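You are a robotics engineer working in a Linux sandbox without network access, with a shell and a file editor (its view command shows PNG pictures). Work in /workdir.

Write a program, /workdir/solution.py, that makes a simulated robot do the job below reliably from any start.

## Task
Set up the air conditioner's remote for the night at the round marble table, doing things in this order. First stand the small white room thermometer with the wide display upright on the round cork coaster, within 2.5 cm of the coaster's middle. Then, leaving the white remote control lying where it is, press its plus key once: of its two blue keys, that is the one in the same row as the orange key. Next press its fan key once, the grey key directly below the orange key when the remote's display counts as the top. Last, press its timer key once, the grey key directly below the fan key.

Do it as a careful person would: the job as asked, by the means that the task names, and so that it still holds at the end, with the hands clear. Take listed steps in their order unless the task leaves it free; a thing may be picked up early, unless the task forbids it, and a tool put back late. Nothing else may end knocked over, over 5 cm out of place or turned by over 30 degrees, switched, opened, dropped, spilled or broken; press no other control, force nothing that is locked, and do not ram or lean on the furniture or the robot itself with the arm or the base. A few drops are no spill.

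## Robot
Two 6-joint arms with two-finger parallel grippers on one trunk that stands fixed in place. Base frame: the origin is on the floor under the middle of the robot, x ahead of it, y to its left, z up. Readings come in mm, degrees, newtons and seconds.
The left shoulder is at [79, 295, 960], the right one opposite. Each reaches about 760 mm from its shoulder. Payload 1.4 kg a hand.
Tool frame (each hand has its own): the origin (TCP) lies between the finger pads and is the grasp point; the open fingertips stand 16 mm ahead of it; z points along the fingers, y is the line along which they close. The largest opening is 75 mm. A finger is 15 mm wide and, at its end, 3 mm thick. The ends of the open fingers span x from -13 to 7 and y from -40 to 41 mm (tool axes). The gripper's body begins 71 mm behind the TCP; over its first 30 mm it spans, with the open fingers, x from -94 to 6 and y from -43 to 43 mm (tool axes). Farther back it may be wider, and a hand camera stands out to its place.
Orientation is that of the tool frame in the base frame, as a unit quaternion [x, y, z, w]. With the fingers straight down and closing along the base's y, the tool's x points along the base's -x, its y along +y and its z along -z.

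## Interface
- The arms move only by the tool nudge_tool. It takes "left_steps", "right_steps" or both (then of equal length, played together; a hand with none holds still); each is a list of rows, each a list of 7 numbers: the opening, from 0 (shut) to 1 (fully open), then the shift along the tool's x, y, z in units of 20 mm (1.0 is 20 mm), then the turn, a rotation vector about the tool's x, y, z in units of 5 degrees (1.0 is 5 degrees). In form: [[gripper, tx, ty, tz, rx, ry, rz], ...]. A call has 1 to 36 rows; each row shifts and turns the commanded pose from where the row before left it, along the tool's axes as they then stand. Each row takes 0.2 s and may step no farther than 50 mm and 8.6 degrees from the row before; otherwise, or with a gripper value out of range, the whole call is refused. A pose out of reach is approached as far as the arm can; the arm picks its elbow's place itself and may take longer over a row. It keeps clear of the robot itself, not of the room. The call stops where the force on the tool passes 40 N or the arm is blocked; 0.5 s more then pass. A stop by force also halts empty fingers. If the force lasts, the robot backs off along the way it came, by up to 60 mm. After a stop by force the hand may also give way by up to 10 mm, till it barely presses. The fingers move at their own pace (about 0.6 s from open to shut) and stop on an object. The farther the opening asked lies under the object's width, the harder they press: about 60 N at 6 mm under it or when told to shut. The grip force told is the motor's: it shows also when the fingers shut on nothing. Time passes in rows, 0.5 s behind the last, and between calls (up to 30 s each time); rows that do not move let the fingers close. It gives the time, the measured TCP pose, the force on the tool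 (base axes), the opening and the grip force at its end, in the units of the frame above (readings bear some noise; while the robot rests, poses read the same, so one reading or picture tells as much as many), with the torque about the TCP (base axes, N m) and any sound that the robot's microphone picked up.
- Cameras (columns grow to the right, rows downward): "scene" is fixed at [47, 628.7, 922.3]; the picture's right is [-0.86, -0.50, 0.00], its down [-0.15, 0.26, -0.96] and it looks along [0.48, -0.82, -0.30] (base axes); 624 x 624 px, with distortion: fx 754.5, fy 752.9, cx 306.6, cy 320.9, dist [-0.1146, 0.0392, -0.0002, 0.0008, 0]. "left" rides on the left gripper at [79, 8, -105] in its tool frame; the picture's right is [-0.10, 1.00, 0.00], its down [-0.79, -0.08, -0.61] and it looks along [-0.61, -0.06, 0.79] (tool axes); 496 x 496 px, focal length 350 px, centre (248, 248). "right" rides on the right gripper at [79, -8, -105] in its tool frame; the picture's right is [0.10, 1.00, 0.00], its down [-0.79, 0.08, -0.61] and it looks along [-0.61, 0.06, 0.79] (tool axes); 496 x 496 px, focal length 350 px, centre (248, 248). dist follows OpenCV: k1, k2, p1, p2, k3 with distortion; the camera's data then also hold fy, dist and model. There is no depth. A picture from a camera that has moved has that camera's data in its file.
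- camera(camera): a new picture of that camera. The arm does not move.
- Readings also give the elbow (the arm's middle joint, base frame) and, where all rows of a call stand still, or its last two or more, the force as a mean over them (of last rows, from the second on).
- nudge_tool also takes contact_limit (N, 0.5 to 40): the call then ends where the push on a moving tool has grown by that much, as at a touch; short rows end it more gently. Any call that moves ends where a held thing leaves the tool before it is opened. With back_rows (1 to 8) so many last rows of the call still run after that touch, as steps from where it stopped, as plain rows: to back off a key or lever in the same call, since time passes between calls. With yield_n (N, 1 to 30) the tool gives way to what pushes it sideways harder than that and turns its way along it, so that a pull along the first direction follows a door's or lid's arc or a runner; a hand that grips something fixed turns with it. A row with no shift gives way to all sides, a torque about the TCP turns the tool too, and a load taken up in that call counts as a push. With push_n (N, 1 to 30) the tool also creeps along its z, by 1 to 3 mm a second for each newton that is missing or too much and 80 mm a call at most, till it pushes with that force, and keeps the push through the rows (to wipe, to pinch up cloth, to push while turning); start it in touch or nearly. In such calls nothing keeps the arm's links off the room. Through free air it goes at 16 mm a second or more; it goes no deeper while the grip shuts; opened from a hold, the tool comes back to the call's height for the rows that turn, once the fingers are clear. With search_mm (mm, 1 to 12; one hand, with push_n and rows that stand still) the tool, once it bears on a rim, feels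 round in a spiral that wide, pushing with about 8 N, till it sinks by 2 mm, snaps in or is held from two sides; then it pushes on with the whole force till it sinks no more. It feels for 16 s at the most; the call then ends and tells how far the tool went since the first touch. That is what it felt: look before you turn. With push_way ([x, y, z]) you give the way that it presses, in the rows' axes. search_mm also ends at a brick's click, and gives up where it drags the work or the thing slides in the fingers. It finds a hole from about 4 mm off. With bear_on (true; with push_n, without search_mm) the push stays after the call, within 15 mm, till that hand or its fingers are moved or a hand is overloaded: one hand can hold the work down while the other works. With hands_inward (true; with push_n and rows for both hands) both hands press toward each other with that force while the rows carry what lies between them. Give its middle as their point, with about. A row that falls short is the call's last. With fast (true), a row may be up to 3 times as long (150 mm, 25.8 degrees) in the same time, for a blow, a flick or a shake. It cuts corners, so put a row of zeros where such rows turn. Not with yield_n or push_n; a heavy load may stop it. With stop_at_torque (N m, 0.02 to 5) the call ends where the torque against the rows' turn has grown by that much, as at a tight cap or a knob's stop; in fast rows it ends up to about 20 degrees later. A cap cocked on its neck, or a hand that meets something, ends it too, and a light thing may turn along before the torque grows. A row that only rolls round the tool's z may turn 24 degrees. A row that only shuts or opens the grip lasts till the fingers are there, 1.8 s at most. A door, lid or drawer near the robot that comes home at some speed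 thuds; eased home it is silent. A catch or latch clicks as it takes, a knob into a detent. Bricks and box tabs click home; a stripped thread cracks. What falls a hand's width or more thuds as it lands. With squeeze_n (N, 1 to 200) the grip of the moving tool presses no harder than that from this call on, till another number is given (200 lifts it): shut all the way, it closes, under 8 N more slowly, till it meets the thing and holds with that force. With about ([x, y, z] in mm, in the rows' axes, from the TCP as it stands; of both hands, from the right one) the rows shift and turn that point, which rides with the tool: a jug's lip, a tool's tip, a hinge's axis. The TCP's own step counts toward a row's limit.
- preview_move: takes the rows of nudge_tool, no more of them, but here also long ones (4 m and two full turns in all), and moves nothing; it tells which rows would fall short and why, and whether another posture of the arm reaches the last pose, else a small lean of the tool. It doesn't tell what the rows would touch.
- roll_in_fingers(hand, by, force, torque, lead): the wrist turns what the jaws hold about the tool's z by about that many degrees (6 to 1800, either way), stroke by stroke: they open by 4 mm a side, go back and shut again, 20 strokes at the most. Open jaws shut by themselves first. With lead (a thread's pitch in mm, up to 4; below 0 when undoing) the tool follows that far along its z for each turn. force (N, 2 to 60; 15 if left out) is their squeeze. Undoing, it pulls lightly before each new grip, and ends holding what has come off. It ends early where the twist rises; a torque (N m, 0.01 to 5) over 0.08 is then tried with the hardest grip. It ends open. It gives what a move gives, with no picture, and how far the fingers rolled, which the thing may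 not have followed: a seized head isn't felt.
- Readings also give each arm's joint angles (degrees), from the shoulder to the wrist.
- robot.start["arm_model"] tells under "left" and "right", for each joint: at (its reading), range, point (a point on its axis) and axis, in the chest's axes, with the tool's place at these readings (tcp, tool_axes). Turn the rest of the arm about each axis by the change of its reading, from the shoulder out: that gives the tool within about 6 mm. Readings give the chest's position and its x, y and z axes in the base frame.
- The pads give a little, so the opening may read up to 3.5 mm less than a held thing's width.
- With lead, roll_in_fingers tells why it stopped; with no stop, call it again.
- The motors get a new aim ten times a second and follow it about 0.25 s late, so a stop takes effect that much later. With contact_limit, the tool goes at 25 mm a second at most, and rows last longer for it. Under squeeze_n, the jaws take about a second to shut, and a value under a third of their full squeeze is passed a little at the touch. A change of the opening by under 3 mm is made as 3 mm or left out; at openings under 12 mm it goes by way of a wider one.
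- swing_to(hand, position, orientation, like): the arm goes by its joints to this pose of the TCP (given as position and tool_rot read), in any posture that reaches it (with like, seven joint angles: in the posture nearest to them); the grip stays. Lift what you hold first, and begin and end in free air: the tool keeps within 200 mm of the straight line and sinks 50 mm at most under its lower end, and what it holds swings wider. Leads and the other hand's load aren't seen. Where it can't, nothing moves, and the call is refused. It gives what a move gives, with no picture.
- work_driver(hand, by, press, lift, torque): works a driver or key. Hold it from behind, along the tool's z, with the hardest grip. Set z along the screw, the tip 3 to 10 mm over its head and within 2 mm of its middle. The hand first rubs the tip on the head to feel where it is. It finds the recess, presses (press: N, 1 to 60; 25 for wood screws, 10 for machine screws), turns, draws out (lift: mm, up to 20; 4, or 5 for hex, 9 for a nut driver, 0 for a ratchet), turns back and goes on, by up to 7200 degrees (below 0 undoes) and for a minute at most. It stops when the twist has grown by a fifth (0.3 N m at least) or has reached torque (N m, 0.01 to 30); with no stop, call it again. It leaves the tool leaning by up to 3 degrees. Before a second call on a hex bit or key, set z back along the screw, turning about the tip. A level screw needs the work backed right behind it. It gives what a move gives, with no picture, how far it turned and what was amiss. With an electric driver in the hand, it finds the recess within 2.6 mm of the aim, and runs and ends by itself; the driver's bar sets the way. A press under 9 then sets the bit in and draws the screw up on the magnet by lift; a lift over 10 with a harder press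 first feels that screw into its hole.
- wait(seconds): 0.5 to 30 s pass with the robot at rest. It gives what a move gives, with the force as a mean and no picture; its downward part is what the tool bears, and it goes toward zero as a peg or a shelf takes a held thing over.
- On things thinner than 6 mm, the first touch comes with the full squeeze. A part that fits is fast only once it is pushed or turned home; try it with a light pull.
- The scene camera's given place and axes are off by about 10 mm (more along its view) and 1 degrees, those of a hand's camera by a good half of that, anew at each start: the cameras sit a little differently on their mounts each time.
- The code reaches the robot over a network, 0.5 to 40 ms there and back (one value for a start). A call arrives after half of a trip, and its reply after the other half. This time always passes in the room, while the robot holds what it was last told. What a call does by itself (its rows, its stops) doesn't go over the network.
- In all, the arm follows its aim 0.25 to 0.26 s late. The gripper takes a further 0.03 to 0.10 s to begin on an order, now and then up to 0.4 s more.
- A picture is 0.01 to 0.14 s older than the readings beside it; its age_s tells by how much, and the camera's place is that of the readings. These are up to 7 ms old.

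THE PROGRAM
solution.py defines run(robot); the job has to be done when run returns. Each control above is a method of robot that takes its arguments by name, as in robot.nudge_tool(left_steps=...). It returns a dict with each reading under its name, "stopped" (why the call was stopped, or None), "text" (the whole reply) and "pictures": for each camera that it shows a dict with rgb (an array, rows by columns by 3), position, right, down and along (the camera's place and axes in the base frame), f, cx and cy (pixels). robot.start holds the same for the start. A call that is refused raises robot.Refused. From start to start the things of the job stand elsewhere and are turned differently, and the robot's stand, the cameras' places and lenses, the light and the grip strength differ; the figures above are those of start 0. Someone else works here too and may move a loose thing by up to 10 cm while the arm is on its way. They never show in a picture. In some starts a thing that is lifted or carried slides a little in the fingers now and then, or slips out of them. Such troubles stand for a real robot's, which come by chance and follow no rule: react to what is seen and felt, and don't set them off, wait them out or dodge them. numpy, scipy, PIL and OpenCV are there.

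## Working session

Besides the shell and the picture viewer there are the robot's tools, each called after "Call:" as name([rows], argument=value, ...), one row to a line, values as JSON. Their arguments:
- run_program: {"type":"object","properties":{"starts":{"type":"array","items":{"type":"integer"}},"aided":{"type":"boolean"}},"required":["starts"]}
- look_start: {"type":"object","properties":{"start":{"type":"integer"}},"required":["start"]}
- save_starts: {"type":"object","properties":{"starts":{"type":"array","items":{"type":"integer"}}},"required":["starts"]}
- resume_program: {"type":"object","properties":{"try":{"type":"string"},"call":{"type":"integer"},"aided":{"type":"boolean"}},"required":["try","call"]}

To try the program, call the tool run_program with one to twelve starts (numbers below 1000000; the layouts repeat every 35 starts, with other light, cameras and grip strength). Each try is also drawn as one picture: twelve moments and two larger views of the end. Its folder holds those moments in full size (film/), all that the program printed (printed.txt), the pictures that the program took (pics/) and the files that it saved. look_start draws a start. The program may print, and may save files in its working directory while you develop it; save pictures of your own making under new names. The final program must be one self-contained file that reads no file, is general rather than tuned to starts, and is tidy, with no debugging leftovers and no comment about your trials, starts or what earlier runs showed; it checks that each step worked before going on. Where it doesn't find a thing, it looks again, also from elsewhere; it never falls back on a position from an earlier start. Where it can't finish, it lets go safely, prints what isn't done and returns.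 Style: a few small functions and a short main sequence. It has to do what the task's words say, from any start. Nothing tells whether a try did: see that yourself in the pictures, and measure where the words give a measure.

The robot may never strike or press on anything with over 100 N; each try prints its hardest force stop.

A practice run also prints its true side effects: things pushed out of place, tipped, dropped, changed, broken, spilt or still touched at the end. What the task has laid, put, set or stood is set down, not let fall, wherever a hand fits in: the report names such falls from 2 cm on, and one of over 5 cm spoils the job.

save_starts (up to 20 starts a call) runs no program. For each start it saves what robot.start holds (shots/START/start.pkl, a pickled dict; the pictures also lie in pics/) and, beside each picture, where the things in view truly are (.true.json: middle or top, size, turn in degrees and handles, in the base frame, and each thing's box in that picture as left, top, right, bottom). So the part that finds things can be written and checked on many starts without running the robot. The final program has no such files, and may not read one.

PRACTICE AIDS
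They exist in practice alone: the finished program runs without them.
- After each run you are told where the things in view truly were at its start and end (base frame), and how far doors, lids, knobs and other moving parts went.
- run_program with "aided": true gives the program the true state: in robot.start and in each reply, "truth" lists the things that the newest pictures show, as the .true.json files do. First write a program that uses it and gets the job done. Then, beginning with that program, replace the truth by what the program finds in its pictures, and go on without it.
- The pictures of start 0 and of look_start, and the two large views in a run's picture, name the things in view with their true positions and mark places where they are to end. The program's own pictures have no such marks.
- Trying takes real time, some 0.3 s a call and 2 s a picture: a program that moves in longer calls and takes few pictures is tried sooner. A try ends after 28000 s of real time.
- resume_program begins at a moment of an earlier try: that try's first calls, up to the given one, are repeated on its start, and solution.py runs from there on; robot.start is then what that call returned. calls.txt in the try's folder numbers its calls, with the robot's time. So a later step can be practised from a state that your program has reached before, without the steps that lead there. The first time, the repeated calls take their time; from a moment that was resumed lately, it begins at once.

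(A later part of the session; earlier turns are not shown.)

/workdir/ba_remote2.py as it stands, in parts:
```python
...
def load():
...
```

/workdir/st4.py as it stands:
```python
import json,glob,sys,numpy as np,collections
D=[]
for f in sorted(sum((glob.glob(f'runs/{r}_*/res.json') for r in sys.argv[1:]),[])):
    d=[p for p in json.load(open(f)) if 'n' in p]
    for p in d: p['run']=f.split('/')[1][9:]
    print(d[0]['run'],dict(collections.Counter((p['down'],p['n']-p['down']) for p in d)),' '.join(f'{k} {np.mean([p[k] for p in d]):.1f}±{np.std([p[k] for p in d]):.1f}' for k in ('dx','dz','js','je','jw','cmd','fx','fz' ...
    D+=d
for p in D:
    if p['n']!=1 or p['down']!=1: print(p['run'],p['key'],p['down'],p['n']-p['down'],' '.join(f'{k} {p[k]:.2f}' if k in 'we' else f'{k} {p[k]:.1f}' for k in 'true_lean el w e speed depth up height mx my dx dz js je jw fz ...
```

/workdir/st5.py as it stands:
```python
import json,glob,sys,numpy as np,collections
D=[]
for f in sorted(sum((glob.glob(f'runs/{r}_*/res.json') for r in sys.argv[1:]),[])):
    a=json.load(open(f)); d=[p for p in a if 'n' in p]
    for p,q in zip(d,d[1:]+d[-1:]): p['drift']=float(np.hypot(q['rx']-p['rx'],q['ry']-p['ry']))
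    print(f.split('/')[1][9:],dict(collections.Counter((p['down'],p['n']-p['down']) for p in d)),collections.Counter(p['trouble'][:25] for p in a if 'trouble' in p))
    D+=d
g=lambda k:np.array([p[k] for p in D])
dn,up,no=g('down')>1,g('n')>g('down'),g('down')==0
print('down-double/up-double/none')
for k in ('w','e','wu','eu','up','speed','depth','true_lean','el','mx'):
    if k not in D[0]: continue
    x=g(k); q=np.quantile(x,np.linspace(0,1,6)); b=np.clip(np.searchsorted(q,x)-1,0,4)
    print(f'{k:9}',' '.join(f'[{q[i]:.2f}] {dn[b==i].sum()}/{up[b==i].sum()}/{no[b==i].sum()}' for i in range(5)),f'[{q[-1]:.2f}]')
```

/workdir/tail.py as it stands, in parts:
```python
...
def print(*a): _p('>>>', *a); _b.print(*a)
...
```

```bash
cd /workdir; python3 st5.py 030; python3 st4.py 030; sed -i 's/XXX/XXX/' st4.py; python3 - <<'E'
import json,glob
for f in sorted(glob.glob('/workdir/runs/030_*/res.json')):
    a=json.load(open(f))
    for i,p in enumerate(a):
        if 'n' in p and (p['n']!=1 or p['early']): print(f[-20:],i,{k:(round(v,2) if isinstance(v,float) else v) for k,v in p.items()})
E
```

```text
124 {(1, 0): 265, (1, 1): 4, (2, 0): 1} Counter()
128 {(1, 0): 252, (1, 1): 18} Counter()
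141 {(1, 0): 243, (1, 1): 25, (2, 0): 2} Counter()
146 {(1, 1): 3, (1, 0): 267} Counter()
152 {(1, 0): 181} Counter({"the right arm can't get t": 89})
157 {(1, 0): 269, (1, 1): 1} Counter()
down-double/up-double/none
w         [0.10] 0/9/0 [0.14] 1/11/0 [0.18] 0/10/0 [0.22] 0/11/0 [0.26] 2/10/0 [0.30]
e         [0.10] 0/15/0 [0.13] 0/11/0 [0.16] 0/9/0 [0.19] 1/8/0 [0.22] 2/8/0 [0.25]
wu        [-0.50] 0/1/0 [-0.35] 0/2/0 [-0.20] 0/4/0 [-0.04] 1/18/0 [0.12] 2/26/0 [0.25]
eu        [0.00] 1/0/0 [0.14] 2/0/0 [0.28] 0/0/0 [0.41] 0/15/0 [0.56] 0/36/0 [0.70]
up        [5.00] 1/11/0 [7.10] 0/10/0 [9.18] 2/12/0 [11.14] 0/11/0 [13.04] 0/7/0 [15.00]
speed     [2.00] 0/14/0 [2.20] 1/7/0 [2.39] 0/6/0 [2.58] 1/10/0 [2.79] 1/14/0 [3.00]
depth     [12.00] 0/9/0 [12.42] 0/12/0 [12.85] 2/6/0 [13.28] 0/15/0 [13.63] 1/9/0 [14.00]
true_lean [20.33] 2/4/0 [22.89] 1/12/0 [24.21] 0/13/0 [25.53] 0/13/0 [26.78] 0/9/0 [31.43]
el        [79.10] 0/1/0 [90.60] 0/0/0 [99.60] 1/5/0 [104.80] 1/14/0 [109.30] 1/31/0 [118.60]
mx        [-2.06] 2/13/0 [0.10] 0/10/0 [0.62] 0/8/0 [1.04] 1/9/0 [1.52] 0/11/0 [2.44]
124 {(1, 0): 265, (1, 1): 4, (2, 0): 1} dx -11.7±1.8 dz -11.7±1.2 js 1.6±0.2 je 0.2±0.3 jw -0.0±0.4 cmd 2.8±0.2 fx -1.2±1.7 fz 7.1±1.3 el 100.6±3.6
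128 {(1, 0): 252, (1, 1): 18} dx -12.0±2.0 dz -10.4±1.1 js 1.5±0.2 je 0.3±0.3 jw -0.1±0.4 cmd 3.1±0.2 fx -1.7±1.4 fz 9.3±1.5 el 106.7±3.7
141 {(1, 0): 243, (1, 1): 25, (2, 0): 2} dx -13.2±1.5 dz -11.7±0.9 js 1.7±0.1 je 0.3±0.2 jw -0.2±0.3 cmd 3.1±0.2 fx -1.2±1.1 fz 8.3±1.3 el 110.9±3.2
146 {(1, 1): 3, (1, 0): 267} dx -12.1±2.1 dz -12.0±1.2 js 1.7±0.2 je 0.2±0.2 jw -0.2±0.4 cmd 2.9±0.2 fx -1.3±1.6 fz 7.4±1.4 el 104.5±5.2
152 {(1, 0): 181} dx -10.4±1.8 dz -12.0±1.3 js 1.4±0.2 je 0.1±0.2 jw -0.0±0.3 cmd 2.5±0.1 fx -1.6±1.8 fz 6.3±1.4 el 91.2±2.8
157 {(1, 0): 269, (1, 1): 1} dx -10.7±1.8 dz -10.8±1.3 js 1.4±0.2 je 0.0±0.3 jw 0.2±0.4 cmd 2.7±0.2 fx -2.5±1.8 fz 7.6±1.3 el 87.1±3.6
124 timer 1 1 true_lean 26.1 el 106.3 w 0.23 e 0.17 speed 2.9 depth 13.6 up 8.4 height 11.7 mx 1.4 my -1.3 dx -14.7 dz -13.6 js 1.8 je 0.4 jw 0.0 fz 8.8
124 timer 1 1 true_lean 23.6 el 104.3 w 0.11 e 0.10 speed 2.3 depth 13.5 up 5.8 height 11.2 mx 2.2 my 0.6 dx -12.1 dz -13.0 js 2.0 je -0.4 jw 0.6 fz 8.4
124 timer 2 0 true_lean 21.9 el 101.4 w 0.14 e 0.23 speed 2.7 depth 13.8 up 10.8 height 9.8 mx -0.3 my 0.1 dx -14.4 dz -11.7 js 1.5 je 0.6 jw -0.1 fz 6.9
124 timer 1 1 true_lean 23.1 el 104.9 w 0.18 e 0.16 speed 2.9 depth 12.4 up 12.8 height 8.5 mx 0.8 my -0.1 dx -8.8 dz -10.2 js 1.5 je 0.1 jw -0.3 fz 8.2
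124 timer 1 1 true_lean 22.7 el 103.6 w 0.25 e 0.25 speed 2.5 depth 13.6 up 14.5 height 11.6 mx 1.7 my 0.0 dx -16.2 dz -13.7 js 1.8 je 0.2 jw 0.6 fz 9.4
128 fan 1 1 true_lean 28.2 el 109.7 w 0.23 e 0.18 speed 2.5 depth 13.8 up 12.4 height 10.7 mx 1.2 my -0.4 dx -12.7 dz -11.5 js 1.8 je 0.2 jw -0.3 fz 9.5
128 timer 1 1 true_lean 26.7 el 113.1 w 0.21 e 0.19 speed 2.3 depth 14.0 up 7.5 height 8.2 mx -0.2 my -0.2 dx -11.3 dz -9.3 js 1.4 je 0.2 jw -0.2 fz 10.1
128 timer 1 1 true_lean 26.3 el 112.4 w 0.21 e 0.19 speed 2.6 depth 12.6 up 5.9 height 10.8 mx 2.1 my 0.2 dx -15.2 dz -11.5 js 1.7 je 0.4 jw 0.0 fz 8.2
128 timer 1 1 true_lean 25.0 el 111.0 w 0.20 e 0.16 speed 2.1 depth 12.9 up 12.3 height 10.3 mx 1.5 my 0.5 dx -12.2 dz -11.3 js 1.8 je 0.0 jw 0.2 fz 9.8
128 timer 1 1 true_lean 23.4 el 109.5 w 0.17 e 0.11 speed 2.8 depth 12.4 up 5.1 height 7.8 mx 1.4 my 0.1 dx -9.6 dz -8.3 js 1.3 je 0.0 jw 0.2 fz 9.6
128 fan 1 1 true_lean 24.2 el 105.4 w 0.26 e 0.10 speed 2.7 depth 13.1 up 5.9 height 9.4 mx 1.5 my -0.9 dx -10.4 dz -9.8 js 1.5 je -0.1 jw 0.1 fz 7.1
128 plus 1 1 true_lean 26.1 el 106.5 w 0.22 e 0.12 speed 2.2 depth 13.1 up 7.9 height 8.3 mx 1.2 my -1.0 dx -8.2 dz -9.3 js 1.4 je 0.3 jw -0.8 fz 8.8
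128 timer 1 1 true_lean 24.6 el 110.2 w 0.14 e 0.20 speed 2.9 depth 12.2 up 11.1 height 10.0 mx -0.7 my -0.6 dx -13.5 dz -10.8 js 1.6 je 0.4 jw -0.1 fz 8.5
128 fan 1 1 true_lean 24.0 el 105.1 w 0.29 e 0.11 speed 2.6 depth 13.6 up 11.1 height 8.5 mx 0.7 my -0.5 dx -9.9 dz -9.4 js 1.5 je -0.2 jw 0.3 fz 10.2
128 timer 1 1 true_lean 25.6 el 111.7 w 0.27 e 0.11 speed 2.8 depth 13.7 up 6.1 height 10.6 mx 2.2 my -0.0 dx -15.0 dz -11.6 js 1.8 je 0.0 jw 0.5 fz 14.1
128 fan 1 1 true_lean 24.0 el 104.8 w 0.24 e 0.21 speed 2.1 depth 12.8 up 10.2 height 7.2 mx -0.4 my 0.1 dx -8.4 dz -7.9 js 1.2 je 0.3 jw -0.5 fz 8.1
128 plus 1 1 true_lean 25.0 el 105.2 w 0.24 e 0.11 speed 2.9 depth 13.2 up 7.5 height 9.0 mx 0.4 my -1.8 dx -13.4 dz -10.1 js 1.4 je 0.4 jw 0.1 fz 9.1
128 fan 1 1 true_lean 24.7 el 106.8 w 0.14 e 0.17 speed 3.0 depth 13.8 up 7.7 height 7.8 mx 2.1 my 0.3 dx -8.1 dz -8.8 js 1.4 je -0.1 jw 0.1 fz 11.7
128 fan 1 1 true_lean 25.6 el 106.4 w 0.11 e 0.15 speed 2.2 depth 13.7 up 14.2 height 10.4 mx -1.1 my -0.5 dx -13.7 dz -11.2 js 1.6 je 0.4 jw -0.1 fz 8.0
128 plus 1 1 true_lean 23.0 el 102.0 w 0.27 e 0.20 speed 2.7 depth 13.7 up 11.3 height 9.2 mx 0.0 my 0.4 dx -11.5 dz -10.4 js 1.6 je 0.1 jw 0.2 fz 8.7
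128 timer 1 1 true_lean 23.9 el 110.2 w 0.28 e 0.14 speed 2.2 depth 12.2 up 12.7 height 8.1 mx 1.8 my -0.4 dx -8.4 dz -8.9 js 1.5 je 0.1 jw -0.4 fz 9.9
128 plus 1 1 true_lean 24.6 el 104.6 w 0.13 e 0.10 speed 2.6 depth 13.4 up 5.8 height 10.5 mx 1.7 my -1.2 dx -12.3 dz -11.9 js 1.8 je -0.1 jw 0.4 fz 10.1
128 plus 1 1 true_lean 25.0 el 105.1 w 0.11 e 0.18 speed 2.0 depth 12.5 up 12.3 height 9.9 mx 2.4 my -0.4 dx -10.0 dz -11.2 js 1.6 je 0.2 jw -0.6 fz 11.3
141 plus 1 1 true_lean 23.7 el 107.7 w 0.26 e 0.18 speed 2.9 depth 13.4 up 8.7 height 8.8 mx 0.3 my 0.1 dx -11.6 dz -11.0 js 1.6 je 0.4 jw -0.5 fz 7.5
141 plus 1 1 true_lean 25.0 el 109.1 w 0.13 e 0.20 speed 2.8 depth 12.4 up 10.3 height 9.7 mx -0.2 my -0.3 dx -13.5 dz -12.0 js 1.7 je 0.4 jw -0.3 fz 8.0
141 timer 2 0 true_lean 22.6 el 111.7 w 0.27 e 0.24 speed 2.9 depth 13.0 up 6.6 height 9.3 mx 0.1 my -0.1 dx -13.4 dz -11.0 js 1.6 je 0.5 jw -0.5 fz 9.9
141 fan 1 1 true_lean 27.4 el 112.8 w 0.30 e 0.11 speed 2.0 depth 14.0 up 14.7 height 9.3 mx 0.8 my 0.5 dx -12.4 dz -11.6 js 1.7 je 0.2 jw -0.2 fz 9.6
141 plus 1 1 true_lean 21.8 el 105.7 w 0.14 e 0.24 speed 2.2 depth 12.8 up 7.3 height 9.4 mx 0.5 my -0.9 dx -14.0 dz -11.9 js 1.7 je 0.4 jw -0.2 fz 10.3
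141 plus 1 1 true_lean 25.4 el 110.0 w 0.22 e 0.23 speed 2.4 depth 13.6 up 10.3 height 10.1 mx 1.8 my -0.2 dx -14.6 dz -12.7 js 1.8 je 0.5 jw -0.3 fz 6.7
141 fan 1 1 true_lean 26.8 el 112.1 w 0.11 e 0.13 speed 2.5 depth 13.4 up 10.4 height 8.9 mx -0.9 my -0.4 dx -13.2 dz -11.1 js 1.6 je 0.4 jw 0.0 fz 9.7
141 timer 1 1 true_lean 24.0 el 113.4 w 0.25 e 0.22 speed 3.0 depth 12.3 up 13.3 height 9.1 mx 0.4 my 0.7 dx -13.0 dz -11.0 js 1.6 je 0.5 jw -0.2 fz 6.8
141 fan 1 1 true_lean 26.8 el 112.1 w 0.26 e 0.13 speed 2.6 depth 13.6 up 10.3 height 10.6 mx 0.6 my 0.5 dx -13.8 dz -12.5 js 1.8 je 0.3 jw -0.2 fz 7.8
141 timer 1 1 true_lean 24.7 el 114.6 w 0.19 e 0.13 speed 2.0 depth 13.5 up 6.2 height 9.5 mx 0.9 my 0.0 dx -14.0 dz -11.6 js 1.8 je 0.2 jw 0.1 fz 9.6
141 timer 1 1 true_lean 28.0 el 117.9 w 0.18 e 0.11 speed 2.7 depth 13.3 up 10.9 height 10.8 mx 0.8 my -1.1 dx -14.4 dz -12.5 js 1.9 je 0.3 jw -0.2 fz 9.2
141 fan 1 1 true_lean 27.5 el 113.0 w 0.13 e 0.13 speed 2.2 depth 12.3 up 5.8 height 9.5 mx 0.2 my 0.2 dx -11.0 dz -11.2 js 1.8 je 0.1 jw -0.3 fz 6.1
141 plus 1 1 true_lean 26.2 el 110.7 w 0.14 e 0.22 speed 2.1 depth 12.1 up 11.4 height 9.5 mx 0.1 my -0.8 dx -12.9 dz -12.1 js 1.7 je 0.5 jw -0.6 fz 6.6
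141 fan 1 1 true_lean 26.6 el 112.1 w 0.14 e 0.10 speed 2.3 depth 12.6 up 12.3 height 8.3 mx 0.6 my 0.2 dx -11.4 dz -10.3 js 1.5 je 0.4 jw -0.4 fz 7.8
141 timer 1 1 true_lean 23.0 el 112.3 w 0.28 e 0.21 speed 2.8 depth 12.5 up 12.3 height 10.6 mx 1.5 my 0.0 dx -13.9 dz -12.3 js 1.9 je 0.2 jw -0.2 fz 10.1
141 plus 1 1 true_lean 25.8 el 110.7 w 0.27 e 0.21 speed 2.2 depth 13.6 up 6.0 height 9.9 mx 1.5 my -1.3 dx -14.2 dz -12.7 js 1.9 je 0.1 jw 0.2 fz 10.8
141 timer 1 1 true_lean 23.7 el 113.9 w 0.26 e 0.14 speed 2.5 depth 12.7 up 14.3 height 7.9 mx 0.1 my -0.1 dx -12.8 dz -10.1 js 1.5 je 0.2 jw 0.2 fz 9.6
141 fan 1 1 true_lean 23.9 el 108.7 w 0.20 e 0.12 speed 2.9 depth 12.5 up 9.3 height 8.8 mx 1.0 my 0.0 dx -11.9 dz -10.8 js 1.6 je 0.3 jw -0.3 fz 8.1
141 fan 1 1 true_lean 22.5 el 106.6 w 0.24 e 0.16 speed 2.2 depth 13.6 up 11.2 height 11.0 mx 1.9 my 1.3 dx -14.4 dz -13.1 js 1.9 je 0.0 jw 0.4 fz 9.0
141 timer 1 1 true_lean 22.9 el 111.6 w 0.21 e 0.23 speed 2.8 depth 12.6 up 10.5 height 10.1 mx 0.2 my -0.1 dx -14.3 dz -12.1 js 1.7 je 0.8 jw -0.9 fz 9.6
141 plus 1 1 true_lean 26.3 el 110.2 w 0.26 e 0.23 speed 2.1 depth 13.3 up 14.2 height 9.9 mx 0.5 my -0.6 dx -14.1 dz -11.9 js 1.6 je 0.5 jw -0.3 fz 7.4
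141 timer 1 1 true_lean 27.5 el 117.1 w 0.27 e 0.14 speed 2.7 depth 13.0 up 9.6 height 9.3 mx 0.5 my -0.3 dx -12.2 dz -11.1 js 1.8 je 0.3 jw -0.6 fz 8.0
141 fan 1 1 true_lean 26.1 el 111.1 w 0.26 e 0.17 speed 2.8 depth 12.5 up 7.0 height 8.9 mx 1.4 my 0.6 dx -11.8 dz -11.0 js 1.6 je 0.3 jw -0.3 fz 8.6
141 timer 1 1 true_lean 26.2 el 115.3 w 0.17 e 0.13 speed 2.1 depth 13.9 up 14.7 height 9.7 mx -0.1 my -0.9 dx -14.5 dz -12.0 js 1.7 je 0.3 jw 0.0 fz 12.2
141 plus 1 1 true_lean 26.0 el 109.8 w 0.17 e 0.15 speed 2.2 depth 13.3 up 8.3 height 10.5 mx -0.8 my -0.8 dx -15.5 dz -13.1 js 1.8 je 0.3 jw 0.0 fz 10.8
141 timer 1 1 true_lean 25.1 el 114.3 w 0.14 e 0.25 speed 2.0 depth 12.5 up 7.5 height 9.4 mx 1.2 my -0.3 dx -12.5 dz -11.1 js 1.7 je 0.5 jw -0.7 fz 8.0
141 fan 2 0 true_lean 23.4 el 107.7 w 0.26 e 0.21 speed 2.4 depth 12.9 up 9.6 height 9.8 mx 1.5 my 1.0 dx -14.3 dz -11.7 js 1.6 je 0.2 jw 0.3 fz 7.6
146 plus 1 1 true_lean 24.4 el 110.0 w 0.16 e 0.23 speed 2.8 depth 13.5 up 5.5 height 8.2 mx -1.4 my 1.0 dx -10.9 dz -10.3 js 1.5 je 0.1 jw -0.1 fz 7.2
146 fan 1 1 true_lean 27.0 el 113.7 w 0.20 e 0.24 speed 2.6 depth 12.3 up 10.9 height 8.8 mx -0.5 my 0.6 dx -12.1 dz -10.4 js 1.5 je 0.5 jw -0.6 fz 7.0
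146 timer 1 1 true_lean 24.9 el 113.9 w 0.22 e 0.17 speed 2.3 depth 12.2 up 8.7 height 9.1 mx 0.7 my 0.3 dx -10.0 dz -11.3 js 1.7 je 0.3 jw -0.9 fz 7.0
157 plus 1 1 true_lean 27.2 el 87.1 w 0.12 e 0.10 speed 2.9 depth 13.2 up 11.5 height 7.7 mx -1.4 my -0.9 dx -8.0 dz -8.9 js 1.3 je -0.5 jw 0.7 fz 8.1
30_start124/res.json 44 {'lean': 31.34, 'w': 0.23, 'e': 0.17, 'wu': 0.09, 'eu': 0.54, 'speed': 2.92, 'depth': 13.61, 'up': 8.36, 'hold': 1, 'key': 'timer', 'el': 106.3, 'true_lean': 26.14, 'back': 1.12, 'height': 11.68, 'mx': 1.44, 'my': -1.25, 'stops': 3, 'r': 418.26, 'rx': 442.0, 'ry': -108.18, 'down': 1, 'dx': -14.69, 'dy': -0.04, 'dz': -13.65, 'js': 1.8, 'je': 0.4, 'jw': 0.0, 'fx': -0.1, 'fz': 8.8, 'cmd': 3.18, 'n': 2, 'early': 0}
30_start124/res.json 68 {'lean': 29.1, 'w': 0.11, 'e': 0.1, 'wu': 0.24, 'eu': 0.51, 'speed': 2.3, 'depth': 13.53, 'up': 5.85, 'hold': 1, 'key': 'timer', 'el': 104.3, 'true_lean': 23.59, 'back': 1.04, 'height': 11.16, 'mx': 2.2, 'my': 0.64, 'stops': 3, 'r': 417.07, 'rx': 441.23, 'ry': -109.14, 'down': 1, 'dx': -12.05, 'dy': 0.26, 'dz': -13.02, 'js': 2.0, 'je': -0.4, 'jw': 0.6, 'fx': -3.26, 'fz': 8.4, 'cmd': 3.28, 'n': 2, 'early': 0}
30_start124/res.json 86 {'lean': 26.89, 'w': 0.14, 'e': 0.23, 'wu': 0.25, 'eu': 0.17, 'speed': 2.69, 'depth': 13.85, 'up': 10.79, 'hold': 1, 'key': 'timer', 'el': 101.4, 'true_lean': 21.89, 'back': 1.14, 'height': 9.82, 'mx': -0.27, 'my': 0.06, 'stops': 3, 'r': 416.62, 'rx': 440.41, 'ry': -108.3, 'down': 2, 'dx': -14.44, 'dy': 0.08, 'dz': -11.7, 'js': 1.5, 'je': 0.6, 'jw': -0.1, 'fx': 0.5, 'fz': 6.9, 'cmd': 2.98, 'n': 2, 'early': 0}
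30_start124/res.json 194 {'lean': 28.14, 'w': 0.18, 'e': 0.16, 'wu': 0.18, 'eu': 0.69, 'speed': 2.87, 'depth': 12.36, 'up': 12.79, 'hold': 1, 'key': 'timer', 'el': 104.9, 'true_lean': 23.14, 'back': 1.13, 'height': 8.46, 'mx': 0.75, 'my': -0.08, 'stops': 4, 'r': 413.08, 'rx': 437.68, 'ry': -111.4, 'down': 1, 'dx': -8.8, 'dy': 0.55, 'dz': -10.21, 'js': 1.5, 'je': 0.1, 'jw': -0.3, 'fx': -2.18, 'fz': 8.2, 'cmd': 2.72, 'n': 2, 'early': 0}
30_start124/res.json 212 {'lean': 27.01, 'w': 0.25, 'e': 0.25, 'wu': 0.18, 'eu': 0.46, 'speed': 2.53, 'depth': 13.57, 'up': 14.54, 'hold': 1, 'key': 'timer', 'el': 103.6, 'true_lean': 22.72, 'back': 1.2, 'height': 11.65, 'mx': 1.75, 'my': 0.01, 'stops': 3, 'r': 412.67, 'rx': 437.54, 'ry': -111.69, 'down': 1, 'dx': -16.24, 'dy': 0.85, 'dz': -13.71, 'js': 1.8, 'je': 0.2, 'jw': 0.6, 'fx': -2.41, 'fz': 9.4, 'cmd': 3.14, 'n': 2, 'early': 0}
30_start128/res.json 22 {'lean': 31.71, 'w': 0.23, 'e': 0.18, 'wu': 0.11, 'eu': 0.54, 'speed': 2.48, 'depth': 13.8, 'up': 12.41, 'hold': 1, 'key': 'fan', 'el': 109.7, 'true_lean': 28.19, 'back': 1.25, 'height': 10.67, 'mx': 1.18, 'my': -0.41, 'stops': 3, 'r': 389.94, 'rx': 398.9, 'ry': -118.22, 'down': 1, 'dx': -12.65, 'dy': 0.18, 'dz': -11.46, 'js': 1.8, 'je': 0.2, 'jw': -0.3, 'fx': -1.24, 'fz': 9.5, 'cmd': 3.31, 'n': 2, 'early': 0}
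30_start128/res.json 41 {'lean': 30.46, 'w': 0.21, 'e': 0.19, 'wu': 0.02, 'eu': 0.6, 'speed': 2.33, 'depth': 14.0, 'up': 7.51, 'hold': 1, 'key': 'timer', 'el': 113.1, 'true_lean': 26.7, 'back': 1.33, 'height': 8.16, 'mx': -0.17, 'my': -0.24, 'stops': 3, 'r': 373.95, 'rx': 398.65, 'ry': -117.21, 'down': 1, 'dx': -11.32, 'dy': 0.3, 'dz': -9.34, 'js': 1.4, 'je': 0.2, 'jw': -0.2, 'fx': -3.04, 'fz': 10.1, 'cmd': 3.18, 'n': 2, 'early': 0}
30_start128/res.json 47 {'lean': 29.88, 'w': 0.21, 'e': 0.19, 'wu': 0.21, 'eu': 0.67, 'speed': 2.64, 'depth': 12.59, 'up': 5.91, 'hold': 1, 'key': 'timer', 'el': 112.4, 'true_lean': 26.3, 'back': 1.32, 'height': 10.77, 'mx': 2.15, 'my': 0.23, 'stops': 3, 'r': 374.38, 'rx': 399.58, 'ry': -117.46, 'down': 1, 'dx': -15.16, 'dy': -0.44, 'dz': -11.45, 'js': 1.7, 'je': 0.4, 'jw': 0.0, 'fx': 0.46, 'fz': 8.2, 'cmd': 3.34, 'n': 2, 'early': 0}
30_start128/res.json 83 {'lean': 29.77, 'w': 0.2, 'e': 0.16, 'wu': 0.15, 'eu': 0.68, 'speed': 2.1, 'depth': 12.87, 'up': 12.3, 'hold': 1, 'key': 'timer', 'el': 111.0, 'true_lean': 24.98, 'back': 1.29, 'height': 10.35, 'mx': 1.5, 'my': 0.46, 'stops': 3, 'r': 374.27, 'rx': 399.46, 'ry': -118.28, 'down': 1, 'dx': -12.2, 'dy': 0.47, 'dz': -11.33, 'js': 1.8, 'je': 0.0, 'jw': 0.2, 'fx': -2.67, 'fz': 9.8, 'cmd': 3.37, 'n': 2, 'early': 0}
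30_start128/res.json 86 {'lean': 28.57, 'w': 0.17, 'e': 0.11, 'wu': 0.04, 'eu': 0.7, 'speed': 2.79, 'depth': 12.41, 'up': 5.15, 'hold': 1, 'key': 'timer', 'el': 109.5, 'true_lean': 23.39, 'back': 1.25, 'height': 7.76, 'mx': 1.43, 'my': 0.06, 'stops': 3, 'r': 375.39, 'rx': 399.62, 'ry': -116.33, 'down': 1, 'dx': -9.56, 'dy': -0.2, 'dz': -8.32, 'js': 1.3, 'je': 0.0, 'jw': 0.2, 'fx': -2.49, 'fz': 9.6, 'cmd': 3.02, 'n': 2, 'early': 0}
30_start128/res.json 94 {'lean': 28.92, 'w': 0.26, 'e': 0.1, 'wu': 0.16, 'eu': 0.69, 'speed': 2.69, 'depth': 13.14, 'up': 5.94, 'hold': 1, 'key': 'fan', 'el': 105.4, 'true_lean': 24.24, 'back': 1.23, 'height': 9.43, 'mx': 1.51, 'my': -0.91, 'stops': 3, 'r': 391.12, 'rx': 399.05, 'ry': -116.75, 'down': 1, 'dx': -10.44, 'dy': -0.38, 'dz': -9.82, 'js': 1.5, 'je': -0.1, 'jw': 0.1, 'fx': -2.14, 'fz': 7.1, 'cmd': 3.18, 'n': 2, 'early': 0}
< truncated lines 90-98 >
...y': 0}
30_start128/res.json 236 {'lean': 28.6, 'w': 0.28, 'e': 0.14, 'wu': -0.3, 'eu': 0.66, 'speed': 2.18, 'depth': 12.24, 'up': 12.74, 'hold': 1, 'key': 'timer', 'el': 110.2, 'true_lean': 23.89, 'back': 1.33, 'height': 8.13, 'mx': 1.79, 'my': -0.38, 'stops': 4, 'r': 374.96, 'rx': 399.06, 'ry': -116.75, 'down': 1, 'dx': -8.36, 'dy': 0.42, 'dz': -8.92, 'js': 1.5, 'je': 0.1, 'jw': -0.4, 'fx': -1.23, 'fz': 9.9, 'cmd': 2.98, 'n': 2, 'early': 0}
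30_start128/res.json 237 {'lean': 29.78, 'w': 0.13, 'e': 0.1, 'wu': 0.14, 'eu': 0.68, 'speed': 2.61, 'depth': 13.41, 'up': 5.85, 'hold': 1, 'key': 'plus', 'el': 104.6, 'true_lean': 24.57, 'back': 1.15, 'height': 10.52, 'mx': 1.72, 'my': -1.16, 'stops': 3, 'r': 397.66, 'rx': 398.08, 'ry': -118.81, 'down': 1, 'dx': -12.29, 'dy': 0.27, 'dz': -11.93, 'js': 1.8, 'je': -0.1, 'jw': 0.4, 'fx': -1.23, 'fz': 10.1, 'cmd': 3.38, 'n': 2, 'early': 0}
30_start128/res.json 243 {'lean': 30.02, 'w': 0.11, 'e': 0.18, 'wu': 0.12, 'eu': 0.55, 'speed': 2.05, 'depth': 12.47, 'up': 12.26, 'hold': 1, 'key': 'plus', 'el': 105.1, 'true_lean': 24.97, 'back': 1.2, 'height': 9.86, 'mx': 2.4, 'my': -0.39, 'stops': 4, 'r': 397.31, 'rx': 398.72, 'ry': -119.57, 'down': 1, 'dx': -10.04, 'dy': -0.35, 'dz': -11.23, 'js': 1.6, 'je': 0.2, 'jw': -0.6, 'fx': -2.68, 'fz': 11.3, 'cmd': 3.08, 'n': 2, 'early': 0}
30_start141/res.json 12 {'lean': 28.6, 'w': 0.26, 'e': 0.18, 'wu': 0.23, 'eu': 0.6, 'speed': 2.88, 'depth': 13.43, 'up': 8.73, 'hold': 1, 'key': 'plus', 'el': 107.7, 'true_lean': 23.7, 'back': 1.24, 'height': 8.75, 'mx': 0.28, 'my': 0.07, 'stops': 3, 'r': 397.74, 'rx': 396.83, 'ry': -110.21, 'down': 1, 'dx': -11.61, 'dy': -0.31, 'dz': -11.02, 'js': 1.6, 'je': 0.4, 'jw': -0.5, 'fx': 0.54, 'fz': 7.5, 'cmd': 2.95, 'n': 2, 'early': 0}
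30_start141/res.json 24 {'lean': 29.12, 'w': 0.13, 'e': 0.2, 'wu': 0.21, 'eu': 0.59, 'speed': 2.83, 'depth': 12.43, 'up': 10.29, 'hold': 1, 'key': 'plus', 'el': 109.1, 'true_lean': 24.99, 'back': 1.18, 'height': 9.65, 'mx': -0.17, 'my': -0.29, 'stops': 3, 'r': 397.22, 'rx': 396.7, 'ry': -111.12, 'down': 1, 'dx': -13.46, 'dy': 0.23, 'dz': -12.03, 'js': 1.7, 'je': 0.4, 'jw': -0.3, 'fx': -2.68, 'fz': 8.0, 'cmd': 2.97, 'n': 2, 'early': 0}
30_start141/res.json 35 {'lean': 26.95, 'w': 0.27, 'e': 0.24, 'wu': 0.21, 'eu': 0.13, 'speed': 2.89, 'depth': 13.01, 'up': 6.65, 'hold': 1, 'key': 'timer', 'el': 111.7, 'true_lean': 22.61, 'back': 1.37, 'height': 9.27, 'mx': 0.09, 'my': -0.07, 'stops': 3, 'r': 377.69, 'rx': 395.22, 'ry': -108.96, 'down': 2, 'dx': -13.43, 'dy': 0.39, 'dz': -11.01, 'js': 1.6, 'je': 0.5, 'jw': -0.5, 'fx': -0.06, 'fz': 9.9, 'cmd': 3.08, 'n': 2, 'early': 0}
30_start141/res.json 55 {'lean': 31.98, 'w': 0.3, 'e': 0.11, 'wu': -0.16, 'eu': 0.6, 'speed': 2.04, 'depth': 14.0, 'up': 14.74, 'hold': 1, 'key': 'fan', 'el': 112.8, 'true_lean': 27.37, 'back': 1.2, 'height': 9.32, 'mx': 0.76, 'my': 0.53, 'stops': 3, 'r': 393.45, 'rx': 394.99, 'ry': -108.37, 'down': 1, 'dx': -12.39, 'dy': 0.15, 'dz': -11.55, 'js': 1.7, 'je': 0.2, 'jw': -0.2, 'fx': -0.22, 'fz': 9.6, 'cmd': 3.16, 'n': 2, 'early': 0}
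30_start141/res.json 63 {'lean': 26.17, 'w': 0.14, 'e': 0.24, 'wu': 0.06, 'eu': 0.5, 'speed': 2.17, 'depth': 12.81, 'up': 7.27, 'hold': 1, 'key': 'plus', 'el': 105.7, 'true_lean': 21.8, 'back': 1.23, 'height': 9.36, 'mx': 0.51, 'my': -0.91, 'stops': 3, 'r': 396.8, 'rx': 396.22, 'ry': -111.33, 'down': 1, 'dx': -13.96, 'dy': -0.88, 'dz': -11.9, 'js': 1.7, 'je': 0.4, 'jw': -0.2, 'fx': -1.84, 'fz': 10.3, 'cmd': 2.95, 'n': 2, 'early': 0}
30_start141/res.json 87 {'lean': 29.75, 'w': 0.22, 'e': 0.23, 'wu': 0.13, 'eu': 0.6, 'speed': 2.41, 'depth': 13.64, 'up': 10.25, 'hold': 1, 'key': 'plus', 'el': 110.0, 'true_lean': 25.36, 'back': 1.24, 'height': 10.15, 'mx': 1.8, 'my': -0.25, 'stops': 3, 'r': 396.5, 'rx': 396.0, 'ry': -111.25, 'down': 1, 'dx': -14.62, 'dy': -0.77, 'dz': -12.74, 'js': 1.8, 'je': 0.5, 'jw': -0.3, 'fx': -0.59, 'fz': 6.7, 'cmd': 3.12, 'n': 2, 'early': 0}
30_start141/res.json 97 {'lean': 31.13, 'w': 0.11, 'e': 0.13, 'wu': -0.33, 'eu': 0.67, 'speed': 2.51, 'depth': 13.38, 'up': 10.38, 'hold': 1, 'key': 'fan', 'el': 112.1, 'true_lean': 26.84, 'back': 1.14, 'height': 8.87, 'mx': -0.95, 'my': -0.35, 'stops': 3, 'r': 393.0, 'rx': 395.35, 'ry': -109.71, 'down': 1, 'dx': -13.2, 'dy': 0.16, 'dz': -11.05, 'js': 1.6, 'je': 0.4, 'jw': 0.0, 'fx': -3.22, 'fz': 9.7, 'cmd': 3.09, 'n': 2, 'early': 0}
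30_start141/res.json 98 {'lean': 27.54, 'w': 0.25, 'e': 0.22, 'wu': 0.06, 'eu': 0.66, 'speed': 2.96, 'depth': 12.31, 'up': 13.25, 'hold': 1, 'key': 'timer', 'el': 113.4, 'true_lean': 23.97, 'back': 1.33, 'height': 9.05, 'mx': 0.36, 'my': 0.7, 'stops': 3, 'r': 376.27, 'rx': 394.66, 'ry': -108.75, 'down': 1, 'dx': -13.0, 'dy': 0.14, 'dz': -11.02, 'js': 1.6, 'je': 0.5, 'jw': -0.2, 'fx': -0.01, 'fz': 6.8, 'cmd': 2.98, 'n': 2, 'early': 0}
30_start141/res.json 109 {'lean': 31.11, 'w': 0.26, 'e': 0.13, 'wu': 0.16, 'eu': 0.55, 'speed': 2.6, 'depth': 13.6, 'up': 10.25, 'hold': 1, 'key': 'fan', 'el': 112.1, 'true_lean': 26.82, 'back': 1.19, 'height': 10.57, 'mx': 0.56, 'my': 0.53, 'stops': 3, 'r': 392.75, 'rx': 394.34, 'ry': -109.14, 'down': 1, 'dx': -13.81, 'dy': 0.65, 'dz': -12.45, 'js': 1.8, 'je': 0.3, 'jw': -0.2, 'fx': 0.11, 'fz': 7.8, 'cmd': 3.27, 'n': 2, 'early': 0}
30_start141/res.json 110 {'lean': 29.24, 'w': 0.19, 'e': 0.13, 'wu': -0.06, 'eu': 0.61, 'speed': 2.04, 'depth': 13.49, 'up': 6.22, 'hold': 1, 'key': 'timer', 'el': 114.6, 'true_lean': 24.71, 'back': 1.23, 'height': 9.46, 'mx': 0.88, 'my': 0.03, 'stops': 3, 'r': 375.73, 'rx': 394.56, 'ry': -109.02, 'down': 1, 'dx': -14.0, 'dy': 1.03, 'dz': -11.63, 'js': 1.8, 'je': 0.2, 'jw': 0.1, 'fx': -2.82, 'fz': 9.6, 'cmd': 3.33, 'n': 2, 'early': 0}
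30_start141/res.json 116 {'lean': 31.79, 'w': 0.18, 'e': 0.11, 'wu': 0.19, 'eu': 0.64, 'speed': 2.73, 'depth': 13.31, 'up': 10.9, 'hold': 1, 'key': 'timer', 'el': 117.9, 'true_lean': 27.96, 'back': 1.2, 'height': 10.76, 'mx': 0.84, 'my': -1.09, 'stops': 3, 'r': 375.71, 'rx': 394.44, 'ry': -109.46, 'down': 1, 'dx': -14.41, 'dy': -0.07, 'dz': -12.46, 'js': 1.9, 'je': 0.3, 'jw': -0.2, 'fx': -1.11, 'fz': 9.2, 'cmd': 3.49, 'n': 2, 'early': 0}
30_start141/res.json 124 {'lean': 31.96, 'w': 0.13, 'e': 0.13, 'wu': -0.05, 'eu': 0.65, 'speed': 2.22, 'depth': 12.26, 'up': 5.84, 'hold': 1, 'key': 'fan', 'el': 113.0, 'true_lean': 27.49, 'back': 1.14, 'height': 9.52, 'mx': 0.21, 'my': 0.22, 'stops': 3, 'r': 393.41, 'rx': 394.99, 'ry': -109.11, 'down': 1, 'dx': -11.02, 'dy': 0.14, 'dz': -11.25, 'js': 1.8, 'je': 0.1, 'jw': -0.3, 'fx': -0.79, 'fz': 6.1, 'cmd': 3.02, 'n': 2, 'early': 0}
30_start141/res.json 135 {'lean': 30.77, 'w': 0.14, 'e': 0.22, 'wu': 0.11, 'eu': 0.52, 'speed': 2.07, 'depth': 12.11, 'up': 11.38, 'hold': 1, 'key': 'plus', 'el': 110.7, 'true_lean': 26.17, 'back': 1.2, 'height': 9.52, 'mx': 0.13, 'my': -0.85, 'stops': 3, 'r': 396.37, 'rx': 396.39, 'ry': -112.03, 'down': 1, 'dx': -12.89, 'dy': -0.57, 'dz': -12.14, 'js': 1.7, 'je': 0.5, 'jw': -0.6, 'fx': -0.81, 'fz': 6.6, 'cmd': 2.88, 'n': 2, 'early': 0}
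30_start141/res.json 151 {'lean': 31.42, 'w': 0.14, 'e': 0.1, 'wu': -0.45, 'eu': 0.67, 'speed': 2.35, 'depth': 12.58, 'up': 12.25, 'hold': 1, 'key': 'fan', 'el': 112.1, 'true_lean': 26.56, 'back': 1.13, 'height': 8.25, 'mx': 0.64, 'my': 0.15, 'stops': 3, 'r': 393.7, 'rx': 395.43, 'ry': -108.95, 'down': 1, 'dx': -11.43, 'dy': -1.03, 'dz': -10.34, 'js': 1.5, 'je': 0.4, 'jw': -0.4, 'fx': -1.27, 'fz': 7.8, 'cmd': 2.93, 'n': 2, 'early': 0}
30_start141/res.json 155 {'lean': 26.92, 'w': 0.28, 'e': 0.21, 'wu': 0.14, 'eu': 0.66, 'speed': 2.81, 'depth': 12.51, 'up': 12.27, 'hold': 1, 'key': 'timer', 'el': 112.3, 'true_lean': 22.99, 'back': 1.33, 'height': 10.62, 'mx': 1.54, 'my': 0.0, 'stops': 3, 'r': 376.86, 'rx': 394.9, 'ry': -109.02, 'down': 1, 'dx': -13.95, 'dy': -0.31, 'dz': -12.31, 'js': 1.9, 'je': 0.2, 'jw': -0.2, 'fx': 0.44, 'fz': 10.1, 'cmd': 3.23, 'n': 2, 'early': 0}
30_start141/res.json 165 {'lean': 30.31, 'w': 0.27, 'e': 0.21, 'wu': 0.12, 'eu': 0.44, 'speed': 2.19, 'depth': 13.59, 'up': 6.0, 'hold': 1, 'key': 'plus', 'el': 110.7, 'true_lean': 25.8, 'back': 1.25, 'height': 9.95, 'mx': 1.46, 'my': -1.3, 'stops': 3, 'r': 396.1, 'rx': 395.86, 'ry': -113.04, 'down': 1, 'dx': -14.23, 'dy': -0.45, 'dz': -12.75, 'js': 1.9, 'je': 0.1, 'jw': 0.2, 'fx': -2.91, 'fz': 10.8, 'cmd': 3.09, 'n': 2, 'early': 0}
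30_start141/res.json 188 {'lean': 28.3, 'w': 0.26, 'e': 0.14, 'wu': -0.04, 'eu': 0.69, 'speed': 2.48, 'depth': 12.74, 'up': 14.28, 'hold': 1, 'key': 'timer', 'el': 113.9, 'true_lean': 23.72, 'back': 1.29, 'height': 7.85, 'mx': 0.08, 'my': -0.08, 'stops': 3, 'r': 375.32, 'rx': 394.73, 'ry': -110.76, 'down': 1, 'dx': -12.76, 'dy': 0.34, 'dz': -10.12, 'js': 1.5, 'je': 0.2, 'jw': 0.2, 'fx': -1.59, 'fz': 9.6, 'cmd': 2.96, 'n': 2, 'early': 0}
30_start141/res.json 196 {'lean': 29.16, 'w': 0.2, 'e': 0.12, 'wu': 0.16, 'eu': 0.68, 'speed': 2.89, 'depth': 12.54, 'up': 9.34, 'hold': 1, 'key': 'fan', 'el': 108.7, 'true_lean': 23.93, 'back': 1.17, 'height': 8.84, 'mx': 1.02, 'my': 0.02, 'stops': 3, 'r': 394.94, 'rx': 397.02, 'ry': -108.77, 'down': 1, 'dx': -11.86, 'dy': -0.25, 'dz': -10.82, 'js': 1.6, 'je': 0.3, 'jw': -0.3, 'fx': 0.11, 'fz': 8.1, 'cmd': 2.96, 'n': 2, 'early': 0}
30_start141/res.json 205 {'lean': 26.64, 'w': 0.24, 'e': 0.16, 'wu': 0.18, 'eu': 0.53, 'speed': 2.25, 'depth': 13.63, 'up': 11.21, 'hold': 1, 'key': 'fan', 'el': 106.6, 'true_lean': 22.48, 'back': 1.21, 'height': 10.97, 'mx': 1.88, 'my': 1.28, 'stops': 3, 'r': 395.33, 'rx': 397.06, 'ry': -108.32, 'down': 1, 'dx': -14.45, 'dy': 0.45, 'dz': -13.11, 'js': 1.9, 'je': 0.0, 'jw': 0.4, 'fx': -0.6, 'fz': 9.0, 'cmd': 3.32, 'n': 2, 'early': 0}
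30_start141/res.json 212 {'lean': 26.84, 'w': 0.21, 'e': 0.23, 'wu': -0.02, 'eu': 0.65, 'speed': 2.8, 'depth': 12.55, 'up': 10.49, 'hold': 1, 'key': 'timer', 'el': 111.6, 'true_lean': 22.87, 'back': 1.32, 'height': 10.09, 'mx': 0.2, 'my': -0.09, 'stops': 3, 'r': 378.45, 'rx': 395.94, 'ry': -109.31, 'down': 1, 'dx': -14.29, 'dy': 0.3, 'dz': -12.11, 'js': 1.7, 'je': 0.8, 'jw': -0.9, 'fx': 0.05, 'fz': 9.6, 'cmd': 3.14, 'n': 2, 'early': 0}
30_start141/res.json 222 {'lean': 30.67, 'w': 0.26, 'e': 0.23, 'wu': 0.04, 'eu': 0.6, 'speed': 2.08, 'depth': 13.31, 'up': 14.25, 'hold': 1, 'key': 'plus', 'el': 110.2, 'true_lean': 26.25, 'back': 1.26, 'height': 9.87, 'mx': 0.46, 'my': -0.64, 'stops': 3, 'r': 398.05, 'rx': 397.68, 'ry': -111.81, 'down': 1, 'dx': -14.14, 'dy': -0.11, 'dz': -11.95, 'js': 1.6, 'je': 0.5, 'jw': -0.3, 'fx': -1.07, 'fz': 7.4, 'cmd': 3.01, 'n': 2, 'early': 0}
30_start141/res.json 242 {'lean': 31.91, 'w': 0.27, 'e': 0.14, 'wu': 0.06, 'eu': 0.61, 'speed': 2.69, 'depth': 13.05, 'up': 9.55, 'hold': 1, 'key': 'timer', 'el': 117.1, 'true_lean': 27.52, 'back': 1.26, 'height': 9.27, 'mx': 0.47, 'my': -0.33, 'stops': 3, 'r': 377.84, 'rx': 396.65, 'ry': -109.89, 'down': 1, 'dx': -12.18, 'dy': -0.61, 'dz': -11.15, 'js': 1.8, 'je': 0.3, 'jw': -0.6, 'fx': 0.05, 'fz': 8.0, 'cmd': 3.14, 'n': 2, 'early': 0}
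30_start141/res.json 250 {'lean': 30.89, 'w': 0.26, 'e': 0.17, 'wu': 0.22, 'eu': 0.44, 'speed': 2.84, 'depth': 12.49, 'up': 7.0, 'hold': 1, 'key': 'fan', 'el': 111.1, 'true_lean': 26.1, 'back': 1.22, 'height': 8.91, 'mx': 1.36, 'my': 0.56, 'stops': 3, 'r': 395.09, 'rx': 397.09, 'ry': -109.04, 'down': 1, 'dx': -11.83, 'dy': 0.39, 'dz': -11.04, 'js': 1.6, 'je': 0.3, 'jw': -0.3, 'fx': -3.54, 'fz': 8.6, 'cmd': 2.87, 'n': 2, 'early': 0}
30_start141/res.json 251 {'lean': 30.53, 'w': 0.17, 'e': 0.13, 'wu': 0.16, 'eu': 0.54, 'speed': 2.1, 'depth': 13.92, 'up': 14.71, 'hold': 1, 'key': 'timer', 'el': 115.3, 'true_lean': 26.16, 'back': 1.21, 'height': 9.66, 'mx': -0.14, 'my': -0.91, 'stops': 3, 'r': 378.44, 'rx': 397.38, 'ry': -109.64, 'down': 1, 'dx': -14.53, 'dy': -0.05, 'dz': -12.05, 'js': 1.7, 'je': 0.3, 'jw': 0.0, 'fx': -1.34, 'fz': 12.2, 'cmd': 3.38, 'n': 2, 'early': 0}
30_start141/res.json 255 {'lean': 30.23, 'w': 0.17, 'e': 0.15, 'wu': -0.03, 'eu': 0.56, 'speed': 2.25, 'depth': 13.28, 'up': 8.27, 'hold': 1, 'key': 'plus', 'el': 109.8, 'true_lean': 26.04, 'back': 1.16, 'height': 10.55, 'mx': -0.82, 'my': -0.76, 'stops': 3, 'r': 398.04, 'rx': 398.83, 'ry': -111.88, 'down': 1, 'dx': -15.5, 'dy': 0.58, 'dz': -13.15, 'js': 1.8, 'je': 0.3, 'jw': 0.0, 'fx': -3.52, 'fz': 10.8, 'cmd': 3.21, 'n': 2, 'early': 0}
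30_start141/res.json 260 {'lean': 28.97, 'w': 0.14, 'e': 0.25, 'wu': 0.09, 'eu': 0.58, 'speed': 2.01, 'depth': 12.52, 'up': 7.48, 'hold': 1, 'key': 'timer', 'el': 114.3, 'true_lean': 25.15, 'back': 1.3, 'height': 9.43, 'mx': 1.18, 'my': -0.29, 'stops': 3, 'r': 378.69, 'rx': 397.35, 'ry': -109.03, 'down': 1, 'dx': -12.52, 'dy': 0.7, 'dz': -11.13, 'js': 1.7, 'je': 0.5, 'jw': -0.7, 'fx': -1.49, 'fz': 8.0, 'cmd': 3.05, 'n': 2, 'early': 0}
30_start141/res.json 268 {'lean': 28.0, 'w': 0.26, 'e': 0.21, 'wu': 0.08, 'eu': 0.15, 'speed': 2.39, 'depth': 12.87, 'up': 9.63, 'hold': 1, 'key': 'fan', 'el': 107.7, 'true_lean': 23.41, 'back': 1.26, 'height': 9.82, 'mx': 1.5, 'my': 0.98, 'stops': 3, 'r': 395.54, 'rx': 397.59, 'ry': -109.18, 'down': 2, 'dx': -14.28, 'dy': 0.1, 'dz': -11.72, 'js': 1.6, 'je': 0.2, 'jw': 0.3, 'fx': -0.07, 'fz': 7.6, 'cmd': 3.0, 'n': 2, 'early': 0}
30_start146/res.json 0 {'lean': 28.11, 'w': 0.16, 'e': 0.23, 'wu': 0.2, 'eu': 0.66, 'speed': 2.81, 'depth': 13.46, 'up': 5.53, 'hold': 1, 'key': 'plus', 'el': 110.0, 'true_lean': 24.39, 'back': 1.22, 'height': 8.2, 'mx': -1.38, 'my': 1.05, 'stops': 4, 'r': 396.05, 'rx': 394.5, 'ry': -109.44, 'down': 1, 'dx': -10.89, 'dy': 1.05, 'dz': -10.32, 'js': 1.5, 'je': 0.1, 'jw': -0.1, 'fx': -0.94, 'fz': 7.2, 'cmd': 2.87, 'n': 2, 'early': 0}
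30_start146/res.json 1 {'lean': 30.26, 'w': 0.2, 'e': 0.24, 'wu': 0.24, 'eu': 0.58, 'speed': 2.59, 'depth': 12.27, 'up': 10.93, 'hold': 1, 'key': 'fan', 'el': 113.7, 'true_lean': 27.0, 'back': 1.24, 'height': 8.77, 'mx': -0.46, 'my': 0.62, 'stops': 4, 'r': 392.83, 'rx': 394.21, 'ry': -106.68, 'down': 1, 'dx': -12.12, 'dy': -0.33, 'dz': -10.43, 'js': 1.5, 'je': 0.5, 'jw': -0.6, 'fx': -0.17, 'fz': 7.0, 'cmd': 2.75, 'n': 2, 'early': 0}
30_start146/res.json 35 {'lean': 29.26, 'w': 0.22, 'e': 0.17, 'wu': 0.22, 'eu': 0.52, 'speed': 2.26, 'depth': 12.17, 'up': 8.72, 'hold': 1, 'key': 'timer', 'el': 113.9, 'true_lean': 24.92, 'back': 1.23, 'height': 9.15, 'mx': 0.75, 'my': 0.3, 'stops': 3, 'r': 386.81, 'rx': 405.28, 'ry': -103.58, 'down': 1, 'dx': -10.01, 'dy': 0.86, 'dz': -11.32, 'js': 1.7, 'je': 0.3, 'jw': -0.9, 'fx': 1.48, 'fz': 7.0, 'cmd': 2.92, 'n': 2, 'early': 0}
30_start157/res.json 123 {'lean': 34.18, 'w': 0.12, 'e': 0.1, 'wu': 0.14, 'eu': 0.57, 'speed': 2.87, 'depth': 13.21, 'up': 11.52, 'hold': 1, 'key': 'plus', 'el': 87.1, 'true_lean': 27.24, 'back': 0.98, 'height': 7.69, 'mx': -1.39, 'my': -0.89, 'stops': 3, 'r': 462.07, 'rx': 444.89, 'ry': -75.5, 'down': 1, 'dx': -7.97, 'dy': 0.13, 'dz': -8.95, 'js': 1.3, 'je': -0.5, 'jw': 0.7, 'fx': -3.17, 'fz': 8.1, 'cmd': 2.54, 'n': 2, 'early': 0}
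```

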